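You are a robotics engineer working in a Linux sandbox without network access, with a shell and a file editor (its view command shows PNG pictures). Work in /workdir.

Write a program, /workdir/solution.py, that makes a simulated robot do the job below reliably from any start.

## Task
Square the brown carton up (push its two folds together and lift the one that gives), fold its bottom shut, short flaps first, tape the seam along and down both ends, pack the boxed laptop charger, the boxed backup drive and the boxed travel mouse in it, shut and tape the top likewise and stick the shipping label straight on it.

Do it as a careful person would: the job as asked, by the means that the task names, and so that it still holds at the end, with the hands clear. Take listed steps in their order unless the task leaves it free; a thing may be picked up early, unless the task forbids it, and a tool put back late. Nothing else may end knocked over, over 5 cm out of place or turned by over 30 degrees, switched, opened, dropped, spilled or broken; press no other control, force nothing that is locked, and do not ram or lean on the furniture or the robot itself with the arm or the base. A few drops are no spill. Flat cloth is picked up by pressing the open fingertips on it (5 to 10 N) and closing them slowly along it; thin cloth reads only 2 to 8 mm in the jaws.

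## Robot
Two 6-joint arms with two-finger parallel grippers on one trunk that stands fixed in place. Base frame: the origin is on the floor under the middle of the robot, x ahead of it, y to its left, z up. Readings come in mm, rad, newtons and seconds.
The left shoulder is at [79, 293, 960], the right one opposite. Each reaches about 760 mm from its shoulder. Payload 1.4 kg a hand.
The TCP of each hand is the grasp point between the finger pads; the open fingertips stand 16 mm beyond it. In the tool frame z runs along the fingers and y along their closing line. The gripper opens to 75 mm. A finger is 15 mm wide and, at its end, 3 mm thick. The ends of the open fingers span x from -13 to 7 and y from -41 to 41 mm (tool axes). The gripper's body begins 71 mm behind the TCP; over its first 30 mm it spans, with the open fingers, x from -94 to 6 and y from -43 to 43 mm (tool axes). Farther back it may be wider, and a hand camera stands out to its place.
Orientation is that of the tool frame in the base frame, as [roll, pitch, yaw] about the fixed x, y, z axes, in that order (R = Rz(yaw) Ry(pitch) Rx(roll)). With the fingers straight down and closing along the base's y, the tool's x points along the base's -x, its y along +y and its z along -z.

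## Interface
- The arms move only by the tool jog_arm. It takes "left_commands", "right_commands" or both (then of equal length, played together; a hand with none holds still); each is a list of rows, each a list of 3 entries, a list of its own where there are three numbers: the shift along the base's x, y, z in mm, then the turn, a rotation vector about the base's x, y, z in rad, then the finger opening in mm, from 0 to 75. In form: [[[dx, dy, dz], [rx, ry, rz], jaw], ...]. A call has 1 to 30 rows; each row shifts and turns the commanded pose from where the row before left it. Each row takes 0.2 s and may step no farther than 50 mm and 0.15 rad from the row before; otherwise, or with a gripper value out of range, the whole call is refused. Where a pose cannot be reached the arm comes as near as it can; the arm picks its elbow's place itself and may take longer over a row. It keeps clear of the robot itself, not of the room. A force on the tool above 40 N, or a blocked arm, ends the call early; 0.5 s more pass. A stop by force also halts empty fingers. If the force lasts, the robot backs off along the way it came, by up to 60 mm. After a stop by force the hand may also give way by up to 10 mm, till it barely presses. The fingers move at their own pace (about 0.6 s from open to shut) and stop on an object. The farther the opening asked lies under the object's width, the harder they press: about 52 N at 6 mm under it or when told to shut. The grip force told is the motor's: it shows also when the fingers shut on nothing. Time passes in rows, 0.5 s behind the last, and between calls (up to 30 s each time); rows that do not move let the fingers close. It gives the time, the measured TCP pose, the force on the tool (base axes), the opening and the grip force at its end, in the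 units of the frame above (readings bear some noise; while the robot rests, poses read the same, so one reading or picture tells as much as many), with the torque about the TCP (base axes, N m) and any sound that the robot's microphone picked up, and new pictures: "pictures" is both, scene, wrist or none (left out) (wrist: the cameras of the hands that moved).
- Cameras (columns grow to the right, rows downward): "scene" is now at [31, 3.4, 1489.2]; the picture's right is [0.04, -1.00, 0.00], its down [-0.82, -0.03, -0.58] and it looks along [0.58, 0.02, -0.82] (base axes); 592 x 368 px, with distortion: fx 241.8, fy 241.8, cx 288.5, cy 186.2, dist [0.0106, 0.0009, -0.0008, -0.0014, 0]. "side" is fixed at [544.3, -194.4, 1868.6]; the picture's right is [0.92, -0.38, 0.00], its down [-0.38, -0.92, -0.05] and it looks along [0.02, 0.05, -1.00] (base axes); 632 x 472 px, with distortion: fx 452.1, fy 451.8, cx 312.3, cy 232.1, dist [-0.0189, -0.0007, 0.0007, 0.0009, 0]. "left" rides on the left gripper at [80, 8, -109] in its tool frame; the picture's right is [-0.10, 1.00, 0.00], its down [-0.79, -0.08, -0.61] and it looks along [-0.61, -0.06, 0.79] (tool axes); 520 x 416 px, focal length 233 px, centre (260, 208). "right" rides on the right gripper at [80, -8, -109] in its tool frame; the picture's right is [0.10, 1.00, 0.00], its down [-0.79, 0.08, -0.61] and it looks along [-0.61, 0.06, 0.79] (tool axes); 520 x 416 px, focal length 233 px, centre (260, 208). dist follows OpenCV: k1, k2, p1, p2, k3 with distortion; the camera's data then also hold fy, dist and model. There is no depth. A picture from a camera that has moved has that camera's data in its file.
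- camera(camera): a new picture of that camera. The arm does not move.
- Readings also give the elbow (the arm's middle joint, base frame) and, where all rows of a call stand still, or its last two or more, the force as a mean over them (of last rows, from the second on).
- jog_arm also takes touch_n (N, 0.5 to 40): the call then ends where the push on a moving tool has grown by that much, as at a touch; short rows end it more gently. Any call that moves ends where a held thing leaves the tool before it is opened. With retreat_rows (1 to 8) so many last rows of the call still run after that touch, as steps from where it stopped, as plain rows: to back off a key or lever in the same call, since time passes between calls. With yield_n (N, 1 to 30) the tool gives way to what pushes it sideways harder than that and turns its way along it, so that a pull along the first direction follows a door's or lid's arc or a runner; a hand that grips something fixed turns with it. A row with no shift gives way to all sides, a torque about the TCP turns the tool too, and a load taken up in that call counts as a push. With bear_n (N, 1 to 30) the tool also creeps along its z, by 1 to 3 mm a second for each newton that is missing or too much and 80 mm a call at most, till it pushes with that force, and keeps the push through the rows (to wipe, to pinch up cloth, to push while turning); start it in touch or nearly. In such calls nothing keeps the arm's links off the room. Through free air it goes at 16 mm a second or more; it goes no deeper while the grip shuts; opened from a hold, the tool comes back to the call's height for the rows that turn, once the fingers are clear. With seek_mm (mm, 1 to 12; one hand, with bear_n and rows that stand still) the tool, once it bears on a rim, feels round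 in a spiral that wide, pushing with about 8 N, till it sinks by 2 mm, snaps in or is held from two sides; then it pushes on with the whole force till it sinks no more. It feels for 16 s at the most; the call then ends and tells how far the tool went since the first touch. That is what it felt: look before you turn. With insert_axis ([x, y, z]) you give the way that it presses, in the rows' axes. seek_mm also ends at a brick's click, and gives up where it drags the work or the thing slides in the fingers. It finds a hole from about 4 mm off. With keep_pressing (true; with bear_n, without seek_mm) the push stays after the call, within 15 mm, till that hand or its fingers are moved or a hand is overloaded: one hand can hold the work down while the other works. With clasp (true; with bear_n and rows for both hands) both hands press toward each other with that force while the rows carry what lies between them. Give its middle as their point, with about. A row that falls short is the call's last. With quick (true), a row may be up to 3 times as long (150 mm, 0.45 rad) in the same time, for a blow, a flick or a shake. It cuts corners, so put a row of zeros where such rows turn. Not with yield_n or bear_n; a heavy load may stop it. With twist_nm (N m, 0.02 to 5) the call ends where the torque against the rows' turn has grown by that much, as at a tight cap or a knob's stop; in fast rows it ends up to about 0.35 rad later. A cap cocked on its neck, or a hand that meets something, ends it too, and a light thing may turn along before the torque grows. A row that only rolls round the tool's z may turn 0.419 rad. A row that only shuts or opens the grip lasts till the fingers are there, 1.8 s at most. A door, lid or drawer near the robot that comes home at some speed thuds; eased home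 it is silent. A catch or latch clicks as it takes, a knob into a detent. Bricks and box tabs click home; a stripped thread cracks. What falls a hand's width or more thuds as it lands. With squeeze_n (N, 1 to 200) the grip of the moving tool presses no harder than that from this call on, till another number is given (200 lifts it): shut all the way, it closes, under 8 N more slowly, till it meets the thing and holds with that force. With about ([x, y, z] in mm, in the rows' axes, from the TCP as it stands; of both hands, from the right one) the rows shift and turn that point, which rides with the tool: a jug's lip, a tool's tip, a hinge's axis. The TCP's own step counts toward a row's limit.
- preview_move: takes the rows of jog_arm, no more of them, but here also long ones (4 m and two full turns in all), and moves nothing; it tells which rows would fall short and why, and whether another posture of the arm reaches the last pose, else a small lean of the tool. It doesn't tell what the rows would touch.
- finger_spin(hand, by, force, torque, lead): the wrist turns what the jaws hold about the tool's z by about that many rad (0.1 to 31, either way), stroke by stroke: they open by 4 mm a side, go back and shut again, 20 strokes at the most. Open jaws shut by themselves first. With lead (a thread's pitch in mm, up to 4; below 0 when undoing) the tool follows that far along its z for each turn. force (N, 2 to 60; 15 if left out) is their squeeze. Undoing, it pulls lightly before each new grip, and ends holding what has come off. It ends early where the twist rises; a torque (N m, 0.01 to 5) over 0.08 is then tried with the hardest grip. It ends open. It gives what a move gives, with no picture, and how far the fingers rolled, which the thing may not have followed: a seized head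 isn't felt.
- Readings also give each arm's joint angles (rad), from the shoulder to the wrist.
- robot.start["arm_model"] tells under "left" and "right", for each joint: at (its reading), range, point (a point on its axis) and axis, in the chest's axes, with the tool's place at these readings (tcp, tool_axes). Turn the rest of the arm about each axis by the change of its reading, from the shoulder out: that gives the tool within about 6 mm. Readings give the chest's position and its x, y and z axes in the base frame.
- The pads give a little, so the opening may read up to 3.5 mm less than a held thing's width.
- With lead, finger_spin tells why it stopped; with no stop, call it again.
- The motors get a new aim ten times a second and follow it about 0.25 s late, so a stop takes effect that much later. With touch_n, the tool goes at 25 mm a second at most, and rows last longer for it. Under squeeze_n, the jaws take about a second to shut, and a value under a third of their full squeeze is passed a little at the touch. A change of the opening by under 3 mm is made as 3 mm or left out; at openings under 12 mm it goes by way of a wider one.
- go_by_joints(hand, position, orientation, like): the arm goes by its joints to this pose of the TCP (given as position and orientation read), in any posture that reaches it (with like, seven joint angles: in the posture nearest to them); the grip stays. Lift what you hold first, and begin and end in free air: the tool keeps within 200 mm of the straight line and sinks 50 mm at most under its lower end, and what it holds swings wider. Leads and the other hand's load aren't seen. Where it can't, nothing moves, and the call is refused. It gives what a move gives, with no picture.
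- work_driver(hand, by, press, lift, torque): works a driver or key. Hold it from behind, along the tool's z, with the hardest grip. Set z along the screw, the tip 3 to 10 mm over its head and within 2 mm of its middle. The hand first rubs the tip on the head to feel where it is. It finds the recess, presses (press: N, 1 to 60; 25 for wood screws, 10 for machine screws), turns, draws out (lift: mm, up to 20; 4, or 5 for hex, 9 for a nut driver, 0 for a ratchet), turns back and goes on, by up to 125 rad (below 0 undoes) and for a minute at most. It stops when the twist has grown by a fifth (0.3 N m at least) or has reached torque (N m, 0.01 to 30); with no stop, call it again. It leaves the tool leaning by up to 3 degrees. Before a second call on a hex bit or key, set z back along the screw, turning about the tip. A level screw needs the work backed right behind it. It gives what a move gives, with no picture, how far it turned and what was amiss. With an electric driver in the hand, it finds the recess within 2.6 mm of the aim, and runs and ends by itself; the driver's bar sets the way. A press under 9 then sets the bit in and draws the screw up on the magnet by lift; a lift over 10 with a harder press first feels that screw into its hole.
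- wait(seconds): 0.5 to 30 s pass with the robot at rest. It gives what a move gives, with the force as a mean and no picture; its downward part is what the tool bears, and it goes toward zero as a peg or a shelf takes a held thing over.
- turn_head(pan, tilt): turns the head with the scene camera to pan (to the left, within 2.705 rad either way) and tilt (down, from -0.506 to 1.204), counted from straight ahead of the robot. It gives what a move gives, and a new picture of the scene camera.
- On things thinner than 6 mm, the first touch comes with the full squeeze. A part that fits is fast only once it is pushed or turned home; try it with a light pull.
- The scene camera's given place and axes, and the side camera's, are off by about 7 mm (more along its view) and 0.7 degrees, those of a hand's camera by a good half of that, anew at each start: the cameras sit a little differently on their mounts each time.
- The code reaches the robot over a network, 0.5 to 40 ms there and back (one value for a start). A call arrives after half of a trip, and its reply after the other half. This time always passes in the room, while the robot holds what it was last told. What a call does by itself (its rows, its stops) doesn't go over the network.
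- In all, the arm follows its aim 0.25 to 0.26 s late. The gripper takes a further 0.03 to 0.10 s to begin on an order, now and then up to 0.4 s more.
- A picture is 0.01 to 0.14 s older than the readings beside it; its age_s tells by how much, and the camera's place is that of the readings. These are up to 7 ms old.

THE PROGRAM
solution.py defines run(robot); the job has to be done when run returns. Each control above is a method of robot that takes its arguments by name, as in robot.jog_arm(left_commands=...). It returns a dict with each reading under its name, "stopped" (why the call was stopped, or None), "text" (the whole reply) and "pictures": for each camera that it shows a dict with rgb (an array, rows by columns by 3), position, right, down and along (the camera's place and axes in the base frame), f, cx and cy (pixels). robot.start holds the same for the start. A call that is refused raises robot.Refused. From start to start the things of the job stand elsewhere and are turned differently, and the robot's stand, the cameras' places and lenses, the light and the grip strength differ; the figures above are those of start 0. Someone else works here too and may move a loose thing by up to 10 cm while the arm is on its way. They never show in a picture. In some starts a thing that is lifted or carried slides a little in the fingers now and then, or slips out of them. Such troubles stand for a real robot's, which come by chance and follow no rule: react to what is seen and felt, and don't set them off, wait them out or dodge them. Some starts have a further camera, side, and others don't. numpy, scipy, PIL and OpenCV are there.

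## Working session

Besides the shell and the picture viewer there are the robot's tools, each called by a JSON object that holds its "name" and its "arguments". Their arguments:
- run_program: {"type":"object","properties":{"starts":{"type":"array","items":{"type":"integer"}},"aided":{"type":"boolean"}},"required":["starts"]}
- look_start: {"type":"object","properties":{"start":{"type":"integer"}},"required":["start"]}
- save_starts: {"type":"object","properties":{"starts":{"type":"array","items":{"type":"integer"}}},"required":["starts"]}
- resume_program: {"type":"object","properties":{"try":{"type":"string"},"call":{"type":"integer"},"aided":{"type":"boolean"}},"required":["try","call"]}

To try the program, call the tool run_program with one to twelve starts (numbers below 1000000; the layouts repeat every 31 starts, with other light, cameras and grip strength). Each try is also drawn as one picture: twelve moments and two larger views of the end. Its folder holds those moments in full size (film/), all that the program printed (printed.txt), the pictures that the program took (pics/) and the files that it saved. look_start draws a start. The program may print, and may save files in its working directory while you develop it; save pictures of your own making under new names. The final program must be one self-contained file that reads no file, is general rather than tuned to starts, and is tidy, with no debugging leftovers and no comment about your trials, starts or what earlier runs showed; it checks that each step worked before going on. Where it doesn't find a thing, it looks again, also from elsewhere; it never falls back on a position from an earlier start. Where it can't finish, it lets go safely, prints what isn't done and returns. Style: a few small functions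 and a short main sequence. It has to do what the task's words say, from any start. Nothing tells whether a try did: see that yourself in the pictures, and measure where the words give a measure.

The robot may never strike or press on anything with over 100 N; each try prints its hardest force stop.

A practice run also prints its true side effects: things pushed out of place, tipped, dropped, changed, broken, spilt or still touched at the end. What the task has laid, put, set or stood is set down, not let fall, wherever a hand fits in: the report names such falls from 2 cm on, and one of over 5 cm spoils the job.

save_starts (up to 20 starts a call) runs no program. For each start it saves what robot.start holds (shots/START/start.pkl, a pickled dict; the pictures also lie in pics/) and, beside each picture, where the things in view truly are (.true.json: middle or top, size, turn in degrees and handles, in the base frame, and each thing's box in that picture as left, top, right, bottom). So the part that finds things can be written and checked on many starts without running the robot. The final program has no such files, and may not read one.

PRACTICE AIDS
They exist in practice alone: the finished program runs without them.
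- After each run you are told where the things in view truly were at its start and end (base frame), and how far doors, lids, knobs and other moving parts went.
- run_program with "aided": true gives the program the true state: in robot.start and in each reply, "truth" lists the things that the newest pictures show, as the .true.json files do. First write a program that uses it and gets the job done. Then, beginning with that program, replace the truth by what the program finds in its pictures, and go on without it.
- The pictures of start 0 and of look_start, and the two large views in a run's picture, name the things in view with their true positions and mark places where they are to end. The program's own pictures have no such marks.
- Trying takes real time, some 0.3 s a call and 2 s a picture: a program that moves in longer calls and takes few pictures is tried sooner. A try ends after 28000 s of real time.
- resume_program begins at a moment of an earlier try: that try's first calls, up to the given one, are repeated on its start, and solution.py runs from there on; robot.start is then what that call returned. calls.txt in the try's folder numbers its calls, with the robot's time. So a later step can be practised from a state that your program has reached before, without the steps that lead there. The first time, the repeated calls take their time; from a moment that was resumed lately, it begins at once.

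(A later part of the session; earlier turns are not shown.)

```bash
cd /workdir && cat src/64_flaps.py src/66_tape.py
```

```text
# ---------------------------------------------------------------- folding flaps

LEFT_END, RIGHT_END, NEAR, FAR = range(4)
LEANS = {'left': (70, 80, 60, 50, 40, 30, 20, 10, 0), 'right': (-25, -15, -35, -5)}


def rim(bot):
    return bot.belief.shapes['carton'].args[0]


def hinge(bot, flap):
    return hinges(rim(bot), bot.belief['carton'])[flap]


def on_flap(bot, flap, angle, reach, along, off):
    """A point off the middle plane of an upper flap that is folded in by an angle."""
    middle, half, inward = hinge(bot, flap)
    return middle + along * unit(half) + reach * mix(Z, inward, angle) + off * mix(-inward, Z, angle)


def scene_with(bot, angles, touched=(), held=None):
    """The obstacles as they are once some flaps stand at other angles, without a flap that is held."""
    pose = bot.belief['carton']
    pose[4 + np.array(list(angles), int)] = list(angles.values())
    return obstacles(bot, ['carton']) + [(*faces(solid), k // 2 in touched)
                                         for k, solid in enumerate(box_shape(rim(bot), pose)) if (k - 1) / 2 != held]


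def believe_flaps(bot, angles):
    for flap, angle in angles.items():
        bot.belief.mean[bot.belief.slots['carton'][4 + flap]] = angle


def believe_square(bot):
    """The carton has been pushed square about its near wall."""
    middle = hinge(bot, NEAR)[0] + (SHORT + BOARD) / 2 * hinge(bot, NEAR)[2]
    bot.belief.mean[bot.belief.slots['carton'][[0, 1, 3]]] = *middle[:2], 0


def pinch_flap(bot, hand, flap, angles=(), reach=58, shared=2):
    """Pinch a long flap at the hand's own end and bear down; gives aims that swing it through some angles.

    The other hand stays where it is for the first few of the steps.
    """
    _, half, inward = hinge(bot, flap)
    own, now = SIDE[hand] * unit(half), bot.belief['carton'][4 + flap]
    angles = [now, now, *angles]

    def path(lean, side, place):
        aims = [Aim(on_flap(bot, flap, angle, reach, SIDE[hand] * place, 0),
                    frame(-mix(mix(Z, inward, angle), own, lean), side * own), 9, at=ZERO) for angle in angles]
        return [aims[0]._replace(point=aims[0].point - back * aims[0].tool[:, 2], jaw=30) for back in (65, 0)] + aims[2:]
    aims = choose(bot, hand, (path(lean, side, place) for place in (85, 75, 65, 55) for lean in LEANS[hand]
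                              for side in (1, -1)), [scene_with(bot, {}, [flap, LEFT_END, RIGHT_END], flap)],
                  [bot.where(other_hand(hand))] * shared + [None] * len(angles), 14)
    aims = approach(bot, hand, flap, aims)
    bot.move(12, **{hand: aims[:2]})
    if not 0.7 < bot.grip(hand, 0) < 8:
        raise Trouble('the flap is not in the fingers')
    bot.move(**{hand: bot.shifted(hand, force=-3 * Z)})
    return [aim._replace(jaw=None, force=-3 * Z) for aim in aims[2:]]


def withdraw(bot, hand, jaw=None):
    """Ease off, open the jaws if told, and draw the hand back."""
    if jaw:
        bot.move(hold=3, **{hand: bot.shifted(hand, force=ZERO, jaw=jaw)})
    lift = 0 if jaw else 30
    bot.move(15, **{hand: bot.shifted(hand, lift * Z - 60 * bot.aims[hand].tool[:, 2], force=ZERO)})


def flap_path(bot, hand, flap, angles, ways, tools, jaw=0, others={}, beside=None, rising=0, push=3):
    """Aims that swing a flap through some angles with a fingertip, by the clearest of the tools and ways.

    A way is the reach from the hinge and the place along it, for all angles or for each. With open
    jaws the flap stands between the fingers, and the outer finger pushes it. The last aim also has
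    to suit the angles of other flaps, and an aim of the other hand, if these are given. The fingers
    get steeper by rising as the flap goes down.
    """
    inward, now = hinge(bot, flap)[2], bot.belief['carton'][4 + flap]
    steps = [(now, 0, 30, 45 if jaw else 10), (now, 0, 25, 0), (now, 0, 4, 0)]
    steps += [(angle, k, 2, 0) for k, angle in enumerate(angles)]

    def path(tool, way):
        tip = TIP - jaw / 2 * Y * np.sign(inward @ tool[:, 1])
        reach, place, _ = np.broadcast_arrays(*way, angles)
        upright = unit(np.cross(Z, tool[:, 2]))
        return [Aim(on_flap(bot, flap, angle, reach[k], place[k], off) + lift * Z,
                    turn(upright, rising * np.clip(angle / 70, 0, 1)) @ tool, jaw,
                    push * (off == 2) * mix(inward, -Z, angle), tip) for angle, k, off, lift in steps]
    scenes = [scene_with(bot, {flap: step[0]}, [flap]) for step in steps[:-1]]
    scenes.append(scene_with(bot, {flap: angles[-1], **others}, range(max(flap, RIGHT_END) + 1 + (flap == NEAR))))
    mate = bot.where(other_hand(hand))
    return choose(bot, hand, (path(tool, way) for tool in tools for way in ways), scenes,
                  [mate] * len(scenes[1:]) + [beside or mate], 20)


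def approach(bot, hand, flap, aims):
    """Go to the first of some aims at a flap and look at the carton; gives the aims as they should then be."""
    go(bot, hand, aims[0])
    middle, half, _ = hinge(bot, flap)
    bot.note('fit', round(glance(bot, CAMERAS, 'carton', [7, 7, 3, 2, 5, 5, 3, 3], (26, 18, 12, 7, 4)), 2), bot.belief['carton'], bot.miss())
    spin = turn(Z, heading_of(hinge(bot, flap)[1]) - heading_of(half))
    return [aim._replace(point=hinge(bot, flap)[0] + spin @ (aim.point - middle), tool=spin @ aim.tool) for aim in aims]


def press_flap(bot, hand, flap, angles, *plan, **options):
    bot.move(10, **{hand: approach(bot, hand, flap, flap_path(bot, hand, flap, angles, *plan, **options))})
    believe_flaps(bot, {flap: angles[-1]})
    bot.show(hand)


def straddling(closing, slopes, twists=(0,)):
    """Tool frames whose jaws close along a level direction."""
    ahead = np.cross(closing, Z)
    return [frame(fingers, side * np.cross(turn(Z, twist) @ closing, fingers)) for twist in twists for slope in slopes
            for fingers in [turn(Z, twist) @ mix(ahead, -Z, slope)] for side in (1, -1)]


def shut_short_flaps(bot):
    """Fold the short flaps, each while the other hand holds the near flap; the right hand ends on both."""
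    heading = bot.belief['carton'][2]
    swing, beside_near = (22, 45, 70, 90), [((62, 60, 55, 50), (-57, -57, -55, -50))]
    go(bot, 'right', REST)
    bot.move(8, left=pinch_flap(bot, 'left', NEAR, (-12, -20, -8), 65, 3))
    believe_flaps(bot, {NEAR: -7})
    believe_square(bot)
    aims = flap_path(bot, 'right', RIGHT_END, swing, beside_near,
                     [reaching(heading - off, slope, roll) for slope in (60, 55, 65, 50) for off in range(20, 111, 10)
                      for roll in range(-90, 91, 15)], rising=12)
    go(bot, 'right', aims[0])
    bot.move(10, right=aims[1:])
    bot.show('right')
    bot.move(15, right=aims[0]._replace(point=aims[-1].point + 70 * Z - 50 * level(heading)))
    withdraw(bot, 'left', 30)
    go(bot, 'left', REST)
    believe_flaps(bot, {NEAR: -2, RIGHT_END: 52})
    bot.show('free')
    bot.move(right=pinch_flap(bot, 'right', NEAR, (-7,))[0]._replace(force=-8 * Z))
    believe_flaps(bot, {NEAR: -6})
    press_flap(bot, 'left', LEFT_END, swing, [((62, 60, 55, 45), (-45, -45, -40, -35))],
               [reaching(heading - off, slope, roll) for slope in (40, 45, 50) for off in (190, 200, 180, 210)
                for roll in (-90, 90, -60, 60)], push=4)
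    withdraw(bot, 'right', 30)
    believe_flaps(bot, {NEAR: -2})
    press_flap(bot, 'right', RIGHT_END, (65, 78, 92), [(68, s) for s in (-25, -30, -20, -15, -10)],
               straddling(level(heading), (70, 75, 65, 80, 85)), 75, {FAR: 40})
    withdraw(bot, 'left')
    bot.show('covered')


def shut_long_flaps(bot):
    along = level(bot.belief['carton'][2])
    aims = pinch_flap(bot, 'left', FAR, (14, 27, 40, 58, 72), shared=5)
    bot.move(10, left=aims[:3])
    withdraw(bot, 'right')
    go(bot, 'right', REST)
    bot.move(10, left=aims[3:])
    cover = (bot, 'left', NEAR, (55, 72, 90), [(55, s) for s in (50, 65)],
             straddling(np.cross(along, Z), (50, 40, 60, 30), (0, 10, 20, -10)), 45)
    believe_flaps(bot, {FAR: 90})
    later = flap_path(*cover)[-1]
    believe_flaps(bot, {FAR: 72})
    aims = approach(bot, 'right', FAR, flap_path(bot, 'right', FAR, (76, 90), [(55, s) for s in (-35, -55)], TOOLS, beside=later))
    bot.move(10, right=aims[:-1])
    withdraw(bot, 'left', 14)
    bot.show('left away')
    bot.move(12, right=aims[-1]._replace(force=-8 * Z))
    believe_flaps(bot, {FAR: 90, LEFT_END: 90, RIGHT_END: 90})
    bot.show('far down')
    bot.move(10, left=pinch_flap(bot, 'left', NEAR, (15, 30, 46, 60, 74, 57, 38), shared=9))
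    believe_flaps(bot, {NEAR: 35})
    withdraw(bot, 'left', 30)
    bot.show('released')
    press_flap(*cover)
    bot.move(left=bot.shifted('left', force=-12 * Z))
    withdraw(bot, 'right')
    go(bot, 'right', REST)
    believe_flaps(bot, dict.fromkeys(range(4), 90))
    bot.show('shut')


# ---------------------------------------------------------------- taping

END_WALL, TAPE_DOWN = LONG / 2 + BOARD + 12, -58.0
ROLLER_PUSH, WALL_HOLD = 6.0, 24.0


def roller_aim(bot, along, height, tilt, force=ZERO):
    """The gun upright over the seam, its roller's axis so far along the carton and over its top.

    At tilt 0 the gun points straight down; with a negative tilt its handle leads the way.
    """
    pose = bot.belief['carton']
    ahead = level(pose[2])
    x, y = mix(-Z, ahead, tilt), mix(-ahead, -Z, tilt)
    point = on_bench(pose, rim(bot) + BOARD / 2 + height) + along * ahead
    return Aim(point, np.column_stack([x, y, np.cross(x, y)]) @ WORK_GRASP, None, force, WORK_GRASP.T @ (ROLLER - HANDLE))


def gun_tilt(along):
    return np.interp(along, [-100, 0, 100], [18, 0, -57])


def gun_walls(aim):
    """The held gun as obstacles."""
    axes = aim.tool @ WORK_GRASP.T
    parts = [(np.mean(part, 1), np.ptp(part, 1) / 2) for part in GUN_PARTS]
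    return [(*faces(slab('red', tcp_of(aim) + axes @ (middle - HANDLE - half * Z), *(axes * half * [1, 1, 2]).T)), False)
            for middle, half in parts]


class Roller:
    """Steers the gun's roller over the carton; lead makes up for the arm's lag, shift for the carton's place."""

    def __init__(self, bot):
        self.bot, self.shift, self.lead = bot, ZERO, ZERO

    def aim(self, along, height, tilt, force):
        aim = roller_aim(self.bot, along, height, tilt, force)
        return aim._replace(point=aim.point + self.shift + self.lead)

    def to(self, along, height, out=ZERO, push=ROLLER_PUSH, within=20):
        """Bring the roller to a place; out is the normal of the face that it presses on."""
        bot = self.bot
        for _ in range(6):
            self.lead = self.lead - (self.lead @ out) * out
            aim = self.aim(along, height, gun_tilt(along), -push * out)
            bot.move(6, right=aim)
            miss = bot.where('right', aim.at).point - aim.point + self.lead
            self.shift = self.shift + 0.7 * (miss @ out) * out
            self.lead = np.clip(self.lead - 0.6 * miss, -25, 25)
            m = level(bot.belief['carton'][2]); F = np.array([m, np.cross(m, Z), Z])  # DEV
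            bot.note(along, height, 'miss', *[np.round(F @ v).astype(int) for v in (miss, self.lead, self.shift, bot.force('right'))])
            if abs(miss @ out) > 14 or np.linalg.norm(miss) > 30:
                break
            if np.linalg.norm(miss) < within:
                return
        raise Trouble('the roller has left its track')

    def lay(self, places, out, rips):
        """Roll through places on a face; the tape is heard to rip off its roll as it sticks."""
        self.bot.heard.clear()
        self.to(*places[0], out, 3)
        for place in places:
            self.to(*place, out)
        self.to(*places[-1], out, 3)
        self.bot.note('heard', self.bot.heard)
        if self.bot.heard.count('rip') < rips:
            raise Trouble('the tape does not stick')

    def cut(self, out):
        """Tilt the gun on the far end till its blade parts the tape."""
        self.bot.heard.clear()
        for tilt in (-50, -44, -39, -35, -31):
            self.bot.move(6, right=self.aim(END_WALL, TAPE_DOWN, tilt, -ROLLER_PUSH * out))
            if 'snap' in self.bot.heard:
                self.bot.move(10, right=[self.aim(END_WALL + off, TAPE_DOWN, tilt, ZERO) for off, tilt in ((8, tilt), (30, -57))])
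                return
        raise Trouble('the tape is not cut')


def hold_beside_seam(bot):
    """Move the left hand off the seam, to press on the far flap out of the gun's way."""
    heading = bot.belief['carton'][2]
    passes = [roller_aim(bot, along, 13, gun_tilt(along)) for along in (-30, 20, 60, 100)]
    passes += [roller_aim(bot, END_WALL + off, height, tilt) for off, height, tilt in
               ((0, 0, -57), (0, TAPE_DOWN, -57), (0, TAPE_DOWN, -35), (30, TAPE_DOWN, -57))]
    spots = (Aim(on_flap(bot, FAR, 90, 18, along, 2), reaching(heading - off, slope, roll), 0)
             for along in (35, 55, 15) for slope in (40, 30, 50) for off in (220, 210, 230, 200, 190) for roll in (-45, -90, 0))
    spot = choose(bot, 'left', ([spot] * len(passes) for spot in spots),
                  [scene_with(bot, {}, range(4)) + gun_walls(aim) for aim in passes], passes, 14)[0]
    withdraw(bot, 'left')
    bot.move(left=[spot._replace(point=spot.point + 70 * Z), spot._replace(point=spot.point + 10 * Z)])
    bot.move(5, left=spot)
    bear_down(bot, 10)


def bear_down(bot, force):
    bot.move(left=bot.shifted('left', force=-force * Z))


def tape_seam(bot, park):
    """While the left hand holds the long flaps, tape up the right end, along the seam and down the left end."""
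    along, roller = level(bot.belief['carton'][2]), Roller(bot)
    take_gun(bot, WORK_GRASP)
    bot.move(right=bot.shifted('right', 75 * Z))
    bot.travel(right=roller_aim(bot, -190, 40, 5))
    bot.move(15, right=[roller_aim(bot, -END_WALL - off, TAPE_DOWN, 18) for off in (35, 8)])
    bear_down(bot, WALL_HOLD)
    roller.to(-END_WALL - 6, TAPE_DOWN, within=5)
    roller.lay([(-END_WALL, height) for height in np.linspace(TAPE_DOWN, -8, 6)], -along, 2)
    roller.to(-END_WALL - 1, 8)
    bear_down(bot, 12)
    roller.to(-END_WALL + 5, 18, within=5)
    roller.to(-101, 18, within=4)
    roller.lay([(place, 13) for place in range(-101, -30, 10)], Z, 2)
    hold_beside_seam(bot)
    roller.lay([(place, 13) for place in range(-30, 101, 10)], Z, 4)
    roller.to(104, 17)
    roller.to(END_WALL - 2, 14, within=4)
    roller.to(END_WALL + 5, -4, within=4)
    bear_down(bot, WALL_HOLD)
    roller.lay([(END_WALL, height) for height in np.linspace(-8, TAPE_DOWN, 6)], along, 2)
    roller.cut(along)
    withdraw(bot, 'left')
    go(bot, 'left', REST)
    bot.move(right=[roller_aim(bot, END_WALL + 30, 50, -57), roller_aim(bot, 0, 70, -10), roller_aim(bot, -170, 55, 5)])
    bot.travel(right=gun_aim(park, WORK_GRASP, 120))
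    lay_gun(bot, WORK_GRASP, park)
    go(bot, 'right', REST)
```

```bash
cd /workdir && cat src/68_turn.py src/70_pack.py tools/kit.py tools/sol; cat solution.py | tail -40
```

```text
# ---------------------------------------------------------------- turning the carton over

AXLE_HEIGHT, AXLE_OFF, CLASP = 100.0, 50.0, 12.0


def foremost(tool, direction):
    """The corner of the shut fingertips that leads in a direction."""
    return TIP + np.clip(tool.T @ direction * 5, -1, 1) * [10, 3, 0]


def roll_over(bot, place):
    """Lift the carton between two fingertips on its ends, near the near wall, so that it swings onto its far wall."""
    pose, solids = bot.belief['carton'], bot.belief.solids('carton')
    along, around = level(pose[2]), obstacles(bot, ['carton'])
    axle, lying = on_bench(pose, AXLE_HEIGHT) + AXLE_OFF * level(pose[2] + 90), SHORT / 2 + BOARD + AXLE_OFF
    heights = AXLE_HEIGHT + np.array([0, 5, 12, 24, 36, 48, 58, 66, 70, 60, 45, lying - AXLE_HEIGHT])
    middles = [on_bench(axle + share * (on_bench(place) - axle), height) for share, height in zip(np.linspace(0, 1, 12), heights)]
    scenes = [around + [(normals @ spin.T, offsets - normals @ axle + normals @ spin.T @ middle, True)
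                        for normals, offsets in map(faces, solids)]
              for middle, angle in zip(middles, (0, 2, 6, 12, 20, 30, 45, 65, 80, 90, 90, 90)) for spin in [turn(along, angle)]]

    def pivots(hand):
        inward = -SIDE[hand] * along
        for tool in sorted((tool for tool in TOOLS if inward @ tool[:, 2] > 0.4), key=lambda tool: -inward @ tool[:, 2]):
            yield [Aim(middle - (LONG / 2 + BOARD) * inward, tool, 0, at=foremost(tool, inward)) for middle in middles]
    paths = {hand: choose(bot, hand, pivots(hand), scenes, enough=12) for hand in HANDS}
    leads = dict.fromkeys(HANDS, ZERO)

    def both(step, off=0, push=0):
        return {hand: aims[step]._replace(point=aims[step].point + leads[hand] + off * SIDE[hand] * along,
                                          force=-push * SIDE[hand] * along) for hand, aims in paths.items()}
    for hand, aim in both(0, 30).items():
        go(bot, hand, aim)
    for step, off, push in [(0, 18, 0), (0, 8, 0), (0, 0, 0), (0, 0, CLASP / 2)] + [(k, 0, CLASP) for k in range(12)]:
        bot.move(6, **both(step, off, push))
        misses = {hand: bot.where(hand, aims[step].at).point - aims[step].point for hand, aims in paths.items()}
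        leads = {hand: leads[hand] - 0.6 * (miss - (miss @ along) * along) for hand, miss in misses.items()}
        bot.note('clasp', step, *[np.round(np.array([along, np.cross(along, Z), Z]) @ v).astype(int) for v in (*misses.values(), *leads.values())])
        if step in (4, 6, 8, 10, 11): bot.show()  # DEV
        if push and (misses['right'] - misses['left']) @ along > 22:
            raise Trouble('the carton has slipped from the fingertips')
    bot.move(**both(-1))
    bot.move(10, **both(-1, 30))
    bot.belief.set('carton', [*place[:2], pose[2]], [1, 1, 1], lying_shape)


def lying_shape(pose):
    """The carton on its far wall, about the axle that it swung on; its top flaps point along v."""
    origin, u, v = placed(pose)
    half = (UPSIDE_DOWN + BOARD) / 2
    return [slab('card', origin + (AXLE_HEIGHT - half) * v, (LONG / 2 + BOARD) * u, half * v, (SHORT + 2 * BOARD) * Z)]


def turn_over(bot, place):
    """Turn the carton onto its taped bottom, in two quarter turns."""
    roll_over(bot, place)
    bot.note('lying', watch(bot, 'carton', on_bench(place, 80), [12, 12, 6])[1], bot.belief['carton'])
    bot.mark('lying')
    origin, _, v = placed(bot.belief['carton'])
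    tip_up(bot, origin + (AXLE_HEIGHT - FLAP) * v + (SHORT + 1.5 * BOARD) * Z, -v, place, UPRIGHT)


# ---------------------------------------------------------------- packing

PACKING = {'charger': (1, 0), 'drive': (-1, 0), 'mouse': (-1, ITEMS['drive'][3])}
ROW, ITEM_SQUEEZE, OVER_FLAPS = 28.0, 18, 240.0


def item_grasps(pitches, tilts=(0,), twists=(0,)):
    """Tool frames in an item's axes, the straightest first."""
    ways = sorted(product(pitches, tilts, twists), key=lambda way: np.abs(way) @ [1, 5, 3])
    return [turn(Z, twist) @ turn(X, tilt) @ frame(-Z, side * X) @ turn(Y, pitch)
            for pitch, tilt, twist in ways for side in (1, -1)]


GRASPS = {'right': item_grasps([0]), 'left': item_grasps(range(-40, 31, 10), (0, 10, -10), (0, 15, -15))}


def item_path(name, pose, grasp, jaw=75):
    """Aims from above down to the top of an item that lies at pose."""
    top, tool = on_bench(pose, ITEMS[name][3] + 3), turn(Z, pose[2]) @ grasp
    return [Aim(top + up * Z - back * tool[:, 2], tool, jaw, at=ZERO) for up, back in ((30, 45), (20, 12), (0, 0))]


def item_bulk(name):
    """Points on an item's sides, about the middle of its top."""
    _, length, width, height = ITEMS[name]
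    return np.array(list(product(np.linspace(-length, length, 5) / 2, (-width / 2, width / 2), (0, -height))))


def pick_path(bot, hand, name):
    return choose(bot, hand, (item_path(name, bot.belief[name], grasp) for grasp in GRASPS[hand]),
                  [obstacles(bot, [name])], enough=16, needed=5)


def pick_item(bot, hand, name):
    """Go over an item, look whether it is still there, and lift it; gives the pitch of the grasp."""
    go(bot, other_hand(hand), REST)
    hover = pick_path(bot, hand, name)[0]
    grasp = turn(Z, -bot.belief[name][2]) @ hover.tool
    go(bot, hand, hover)
    if not relocate(bot, name, ['scene', hand]):
        raise Trouble(f'the {name} has been moved')
    aims = item_path(name, bot.belief[name], grasp, None)
    bot.move(10, hold=0, **{hand: aims[1]})
    bot.arrive(hand, aims[2])
    if abs(bot.grip(hand, 0, ITEM_SQUEEZE) - ITEMS[name][2] + 1) > 4:
        raise Trouble(f'the {name} is not in the fingers')
    bot.belief.drop(name)
    bot.loads[hand] = Load(1.5, ZERO, item_bulk(name) @ grasp)
    bot.move(15, **{hand: aims[1::-1]})
    return np.degrees(np.arcsin(grasp[2, 0]))


def put_item(bot, hand, name, aims):
    """Carry an item along some aims, let it go at the last, and come back the same way."""
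    go(bot, hand, aims[0])
    bot.move(15, hold=0, **{hand: aims[:-2]})
    lead = bot.arrive(hand, aims[-2])
    bot.move(6, hold=2, **{hand: aims[-1]._replace(point=aims[-1].point + lead)})
    bot.show('put ' + name)
    if bot.gap(hand) < ITEMS[name][2] - 5:
        raise Trouble(f'the {name} has slipped from the fingers')
    bot.grip(hand, ITEMS[name][2] + 5)
    bot.loads[hand] = Load()
    bot.move(18, **{hand: aims[-2::-1]})


def hand_over(bot, name):
    """Set an item down with the left hand where the right one can take it."""
    grasp = frame(-Z, X) @ turn(Y, pick_item(bot, 'left', name))
    walls = obstacles(bot)

    def room(spot):
        outline = on_bench(spot, ITEMS[name][3]) + item_bulk(name) @ turn(Z, spot[2]).T
        yield min((outline @ bot.edge[0] - bot.edge[1]).min(), clearance(outline, walls))
        for hand, grasps in (('left', [grasp]), ('right', GRASPS['right'])):
            yield max(min(ease(hand, aim, 75, walls) for aim in item_path(name, spot, g)[::2]) for g in grasps)
    spots = sorted(product(range(300, 501, 20), range(-40, 161, 20), range(0, 360, 15)),
                   key=lambda spot: np.linalg.norm(np.subtract(spot, (340, 60, 140))))
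    spot, least = best_of(spots, room, 18)
    bot.note('spot', spot, least)
    put_item(bot, 'left', name, item_path(name, spot, grasp, None))
    bot.belief.set(name, spot, [5, 5, 4], SOUGHT[name][0])


def stow_path(bot, name):
    """Aims from over the flaps down to an item's place in the carton; the hand's body stays near the middle."""
    (origin, u, v), (row, under) = placed(bot.belief['carton']), PACKING[name]
    heights = [*np.linspace(OVER_FLAPS, 85 + under / 2, 7), 2 * BOARD + under + ITEMS[name][3] + 11]
    return [Aim(origin - 4 * u + np.interp(height, [105, 180], [row * ROW, 0]) * v + height * Z,
                turn(u, np.interp(height, [105, OVER_FLAPS], [row * 15, -16])) @ frame(-Z, u), at=ZERO)
            for height in heights]


def pack(bot, name):
    if not succeeds(pick_path, bot, 'right', name):
        hand_over(bot, name)
    pick_item(bot, 'right', name)
    go(bot, 'right', stow_path(bot, name)[0])
    bot.note('fit', glance(bot, ['scene', 'right'], 'carton', [4, 4, 2, 1, 3, 3, 3, 3]), bot.belief['carton'], bot.miss())
    put_item(bot, 'right', name, stow_path(bot, name))
"dev harness: logging, truth, checkpoints"
import sys,os,glob,pickle,time,traceback
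sys.path[:0]=['/workdir/build']
import job
from job import *
np.set_printoptions(precision=1,suppress=True,linewidth=200)
def log(*a):
    with open('log.txt','a') as f: print(*a,file=f)
I=lambda v:np.round(v).astype(int)
class Proxy:
    def __init__(s,robot): s.r=robot;s.start=robot.start;s.Refused=robot.Refused;s.calls=0;s.truth={};s.seen=set();s.note(robot.start)
    def note(s,r):
        if r.get('truth'): s.seen={t['name'] for t in r['truth']}
        for t in r.get('truth') or []: s.truth[t['name']]=t
    def __getattr__(s,n):
        def f(**k):
            r=getattr(s.r,n)(**k);s.calls+=1;s.note(r)
            for l in r.get('text','').split('\n'):
                if any(w in l.lower() for w in('sound','heard','microphone')) and l.strip()!='heard: rip': log('   ~',l[:150])
            return r
        return f
class Dev(Bot):
    heard=[]
    def play(s,steps,hold,**k):
        q0={h:s.readings(h) for h in steps}
        try: Bot.play(s,steps,hold,**k)
        except Trouble as e: log('  TROUBLE',str(e)[:100],[l[:400] for l in s.reply['text'].split('\n') if 'reach' in l],[I(s.where(h).point) for h in steps]);raise
        fr=[f for f in traceback.extract_stack() if f.name not in('play','move','travel','grip')][-1]
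        for h in steps if fr.name not in('to','roll_over') else ():
            a=s.aims[h];w=s.where(h,a.at);q,m=inverse(h,tcp_of(a),a.tool)
            log('%s:%d'%(fr.name[:9],fr.lineno),'%.0f'%s.reply['time'],h[0],I(w.point),'e',I(w.point-a.point),I(np.degrees(rotvec(w.tool@a.tool.T))),'F',I(s.force(h)),'g%.0f'%s.gap(h),'!!%d'%m if m<3 else '')
            with open('q.txt','a') as f: print(int(h=='left'),*inverse(h,*s.sent[h])[0],*s.readings(h),*steps[h][max(0,len(steps[h])-3)][0],*q0[h],np.linalg.norm(a.force),hold,file=f)
    def miss(s):
        T=s.robot.truth;w=[T.get('brown carton '+n) for n in('left wall','right wall')]
        if None in w or not w[0]['name'] in s.robot.seen or not w[1]['name'] in s.robot.seen: return ''
        a,c=[np.array(x['centre']) for x in w];p=s.belief['carton'];e=p[:2]-(a+c)[:2]/2
        return 'ERR along %.1f across %.1f yaw %.1f'%(e@level(p[2])[:2],e@level(p[2]-90)[:2],wrap(p[2]-heading_of(a-c),180))
    def snap(s,c):
        v=Bot.snap(s,c);return v
    def mark(s,name):
        s.reply=s.robot.wait(seconds=0.5);d={k:v for k,v in s.__dict__.items() if k not in('robot','reply')}
        pickle.dump((d,s.robot.calls,s.robot.truth,[s.reply[h+'_position'] for h in HANDS]),open('mark_%.1f.pkl'%s.reply['time'],'wb'));log('MARK',name,'call',s.robot.calls,'t',s.reply['time'])
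    def show(s,tag='',cam='side'):
        r=s.robot.camera(camera=cam if cam in s.robot.start['pictures'] or s.has_side else 'scene');T=s.robot.truth;t=T.get('brown carton')
        if t: log('   >',tag,I(t['centre']),'yaw',t['yaw'],'tilt',t.get('tilt'),'old'*('brown carton' not in s.robot.seen),' '.join('%s=%s'%(''.join(w[0] for w in n.split()[2:]),t['now']) for n,t in sorted(T.items()) if 'now' in t and n in s.robot.seen and 'back wall' not in n and 'right wall' not in n and abs(t['now'])>1.5),[n for n in s.robot.seen if 'tape' in n and n!='red tape gun'] or '')
def begin(robot):
    p=Proxy(robot);st=robot.start
    if st['time']>0:
        found=[]
        for f in sorted(glob.glob('/workdir/runs/*/mark_*.pkl'))[::-1]:
            dt=abs(float(f.split('mark_')[1][:-4])-st['time'])
            if dt<.35:
                d,n,T,pos=pickle.load(open(f,'rb'));found.append((dt+max(np.abs(np.array(x)-st[h+'_position']).max() for h,x in zip(HANDS,pos)),len(found),f,d,n,T))
        if found and min(found)[0]<3:
            e,_,f,d,n,T=min(found)
            if e>.4:log('state mismatch',e,f)
            b=Dev.__new__(Dev);b.__dict__.update(d);b.loads={h:Load(*l) for h,l in b.loads.items()};b.robot=p;b.reply=st;p.calls=n;p.truth={**T,**p.truth};return b
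        raise SystemExit('NO STATE %s %s %s'%(st['time'],st['left_position'],st['right_position']))
    b=Dev(p);b.has_side='side' in st['pictures'];return b
def note(s,*a): log('   #',*a)
Dev.note=note
def truths(T):
    o={}
    for n,k in(('charger','boxed laptop charger'),('drive','boxed backup drive'),('mouse','boxed travel mouse'),('feeder','shipping label'),('carton','brown carton')):
        if k in T:o[n]=np.r_[T[k]['centre'][:2],T[k]['yaw']]
    if 'red tape gun' in T:t=T['red tape gun'];o['gun']=np.r_[(t['centre']+38.5*level(t['yaw'])+9.5*level(t['yaw']+90))[:2],t['yaw']]
    return o
def errs(belief,T):
    s=''
    for n,t in truths(T).items():
        if n in belief.slots:
            e=belief[n][:3]-t;e[2]=wrap(e[2],360 if n in('gun','feeder') else 180);s+=' %s %s'%(n[:2],e)
    return s
def pin(b):
    "shift the belief's gauge onto the truth (dev only)"
    T=truths(b.robot.truth);d=np.mean([T[n][:2]-b.belief[n][:2] for n in ITEMS],0);B=b.belief
    for n in B.slots:B.mean[B.slots[n][6:8] if n in HANDS else B.slots[n][:2]]+=d
    log('pinned',d,errs(B,b.robot.truth))

def guard(f):
    def run(robot):
        b=begin(robot)
        try: f(b)
        except (Trouble,AssertionError) as e:
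            fr=traceback.extract_tb(e.__traceback__);log('FAILED',repr(e)[:150],[(x.name,x.lineno) for x in fr[1:4]]);b.show()
    return run
class DryRobot:
    "kinematic stand-in: goes exactly where it is told"
    Refused=RuntimeError
    def __init__(s,b): s.b=b;s.truth={};s.seen=set();s.calls=0;s.t=0;s.start=dict(pictures={})
    def reply(s,**k):
        r=dict(time=s.t,stopped=None,text='')
        for h in HANDS:
            p,R=s.b.sent[h];r.update({h+'_position':p,h+'_orientation':Rotation.from_matrix(R).as_euler('xyz'),h+'_joint angles':np.insert(inverse(h,p,R)[0],2,0),h+'_finger_gap':max(s.b.jaws[h],s.gap),h+'_contact_force':ZERO})
        return r
    gap=2.5
    def jog_arm(s,**k): s.t+=.5+.2*len(k.get('left_commands',k.get('right_commands')));return s.reply()
    wait=reply
def dry(run,name=-1):
    "state of a checkpoint with a kinematic robot; pictures are skipped"
    f=sorted(glob.glob('/workdir/runs/%s*/mark_*.pkl'%run),key=lambda f:float(f.split('mark_')[1][:-4]))[name];d,n,T,pos=pickle.load(open(f,'rb'))
    b=Dev.__new__(Dev);b.__dict__.update(d);b.loads={h:Load(*l) for h,l in b.loads.items()};b.robot=DryRobot(b);b.robot.truth=T;b.reply=b.robot.reply();b.show=b.mark=lambda *a:None;b.snap=lambda c:None;b.miss=lambda:''
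    job.refine=lambda bel,v,r,names=None,rough=False:dict.fromkeys(bel.shapes,.6)
    os.chdir('/tmp');open('log.txt','w');return b
def why(hand,aim,jaw,walls,other=None):
    c,room=job.balls(hand,aim,jaw);R=job.RADII;o=[(2*room,'room%s'%I(np.degrees(inverse(hand,tcp_of(aim),aim.tool)[0])))]
    nm=lambda i:str(I(job.HAND_BALLS[i,:3])) if i<len(job.HAND_BALLS) else 'arm%d'%(i-len(job.HAND_BALLS))
    for k,(n,off,t) in enumerate(walls+job.FURNITURE):
        g=(c@n.T-off).max(1)-R;g=(g+2)/job.FROM_TIP if t else g;o.append((g.min(),'%s~w%d%s'%(nm(g.argmin()),k-len(walls),'t'*int(t))))
    if other is not None:
        G=cdist(c,other[0])-job.BERTHS-job.BERTHS[:,None];i,j=np.unravel_index(G.argmin(),G.shape);o.append((G.min(),nm(i)+'~other'+nm(j)))
    return min(o)
def explain(limit=8):
    "make choose print what binds"
    old=job.choose
    def choose(bot,hand,plans,scenes,beside=(None,),enough=25,needed=0):
        p=old(bot,hand,plans,scenes,beside,enough,-99);mate=other_hand(hand);jaw=bot.jaws[hand];r=[]
        for k,(a,w,o) in enumerate(zip(p,cycle(scenes),cycle(beside))):
            jaw=jaw if a.jaw is None else a.jaw;e=why(hand,a,jaw,w,o and job.balls(mate,o,bot.jaws[mate] if o.jaw is None else o.jaw))
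            if e[0]<limit:r.append('%d:%.0f %s'%(k,*e))
        print('  ',traceback.extract_stack()[-2].name,hand,describe(p[-1].tool),r);return p
    job.choose=choose
#!/bin/bash
# tools/sol < body  -> solution.py
cd /workdir; { echo "import sys; sys.path.insert(0,'/workdir/tools')"; echo "from kit import *"; echo "@guard"; echo "def run(b):"; sed 's/^/    /'; } > solution.py; python3 tools/build.py; python3 -m py_compile solution.py build/job.py
import sys; sys.path.insert(0,'/workdir/tools')
from kit import *
@guard
def run(b):
    b.edge=(X,280.);place=[455,-160,127]
    origin, _, v = placed(b.belief['carton'])
    tip_up(b, origin + (AXLE_HEIGHT - FLAP) * v + (SHORT + 1.5 * BOARD) * Z, -v, place, UPRIGHT)
    b.note(watch(b,'carton',on_bench(b.belief['carton'],90),[15,15,8,1,5,5,5,10])[1],b.belief['carton'],b.miss());b.mark('upright')
    for name in PACKING:
        pack(b,name)
    b.note(watch(b,'carton',on_bench(b.belief['carton'],90),[8,8,4,1,4,4,4,4])[1],b.belief['carton'],b.miss());b.mark('packed')
    b.note([(n[6:12],I(t['centre']),t['yaw'],t.get('tilt')) for n,t in b.robot.truth.items() if 'boxed' in n])
    shut_short_flaps(b);shut_long_flaps(b);b.mark('top shut')
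    tape_seam(b,[425,-590,32]);b.show('taped');b.mark('top taped')
```

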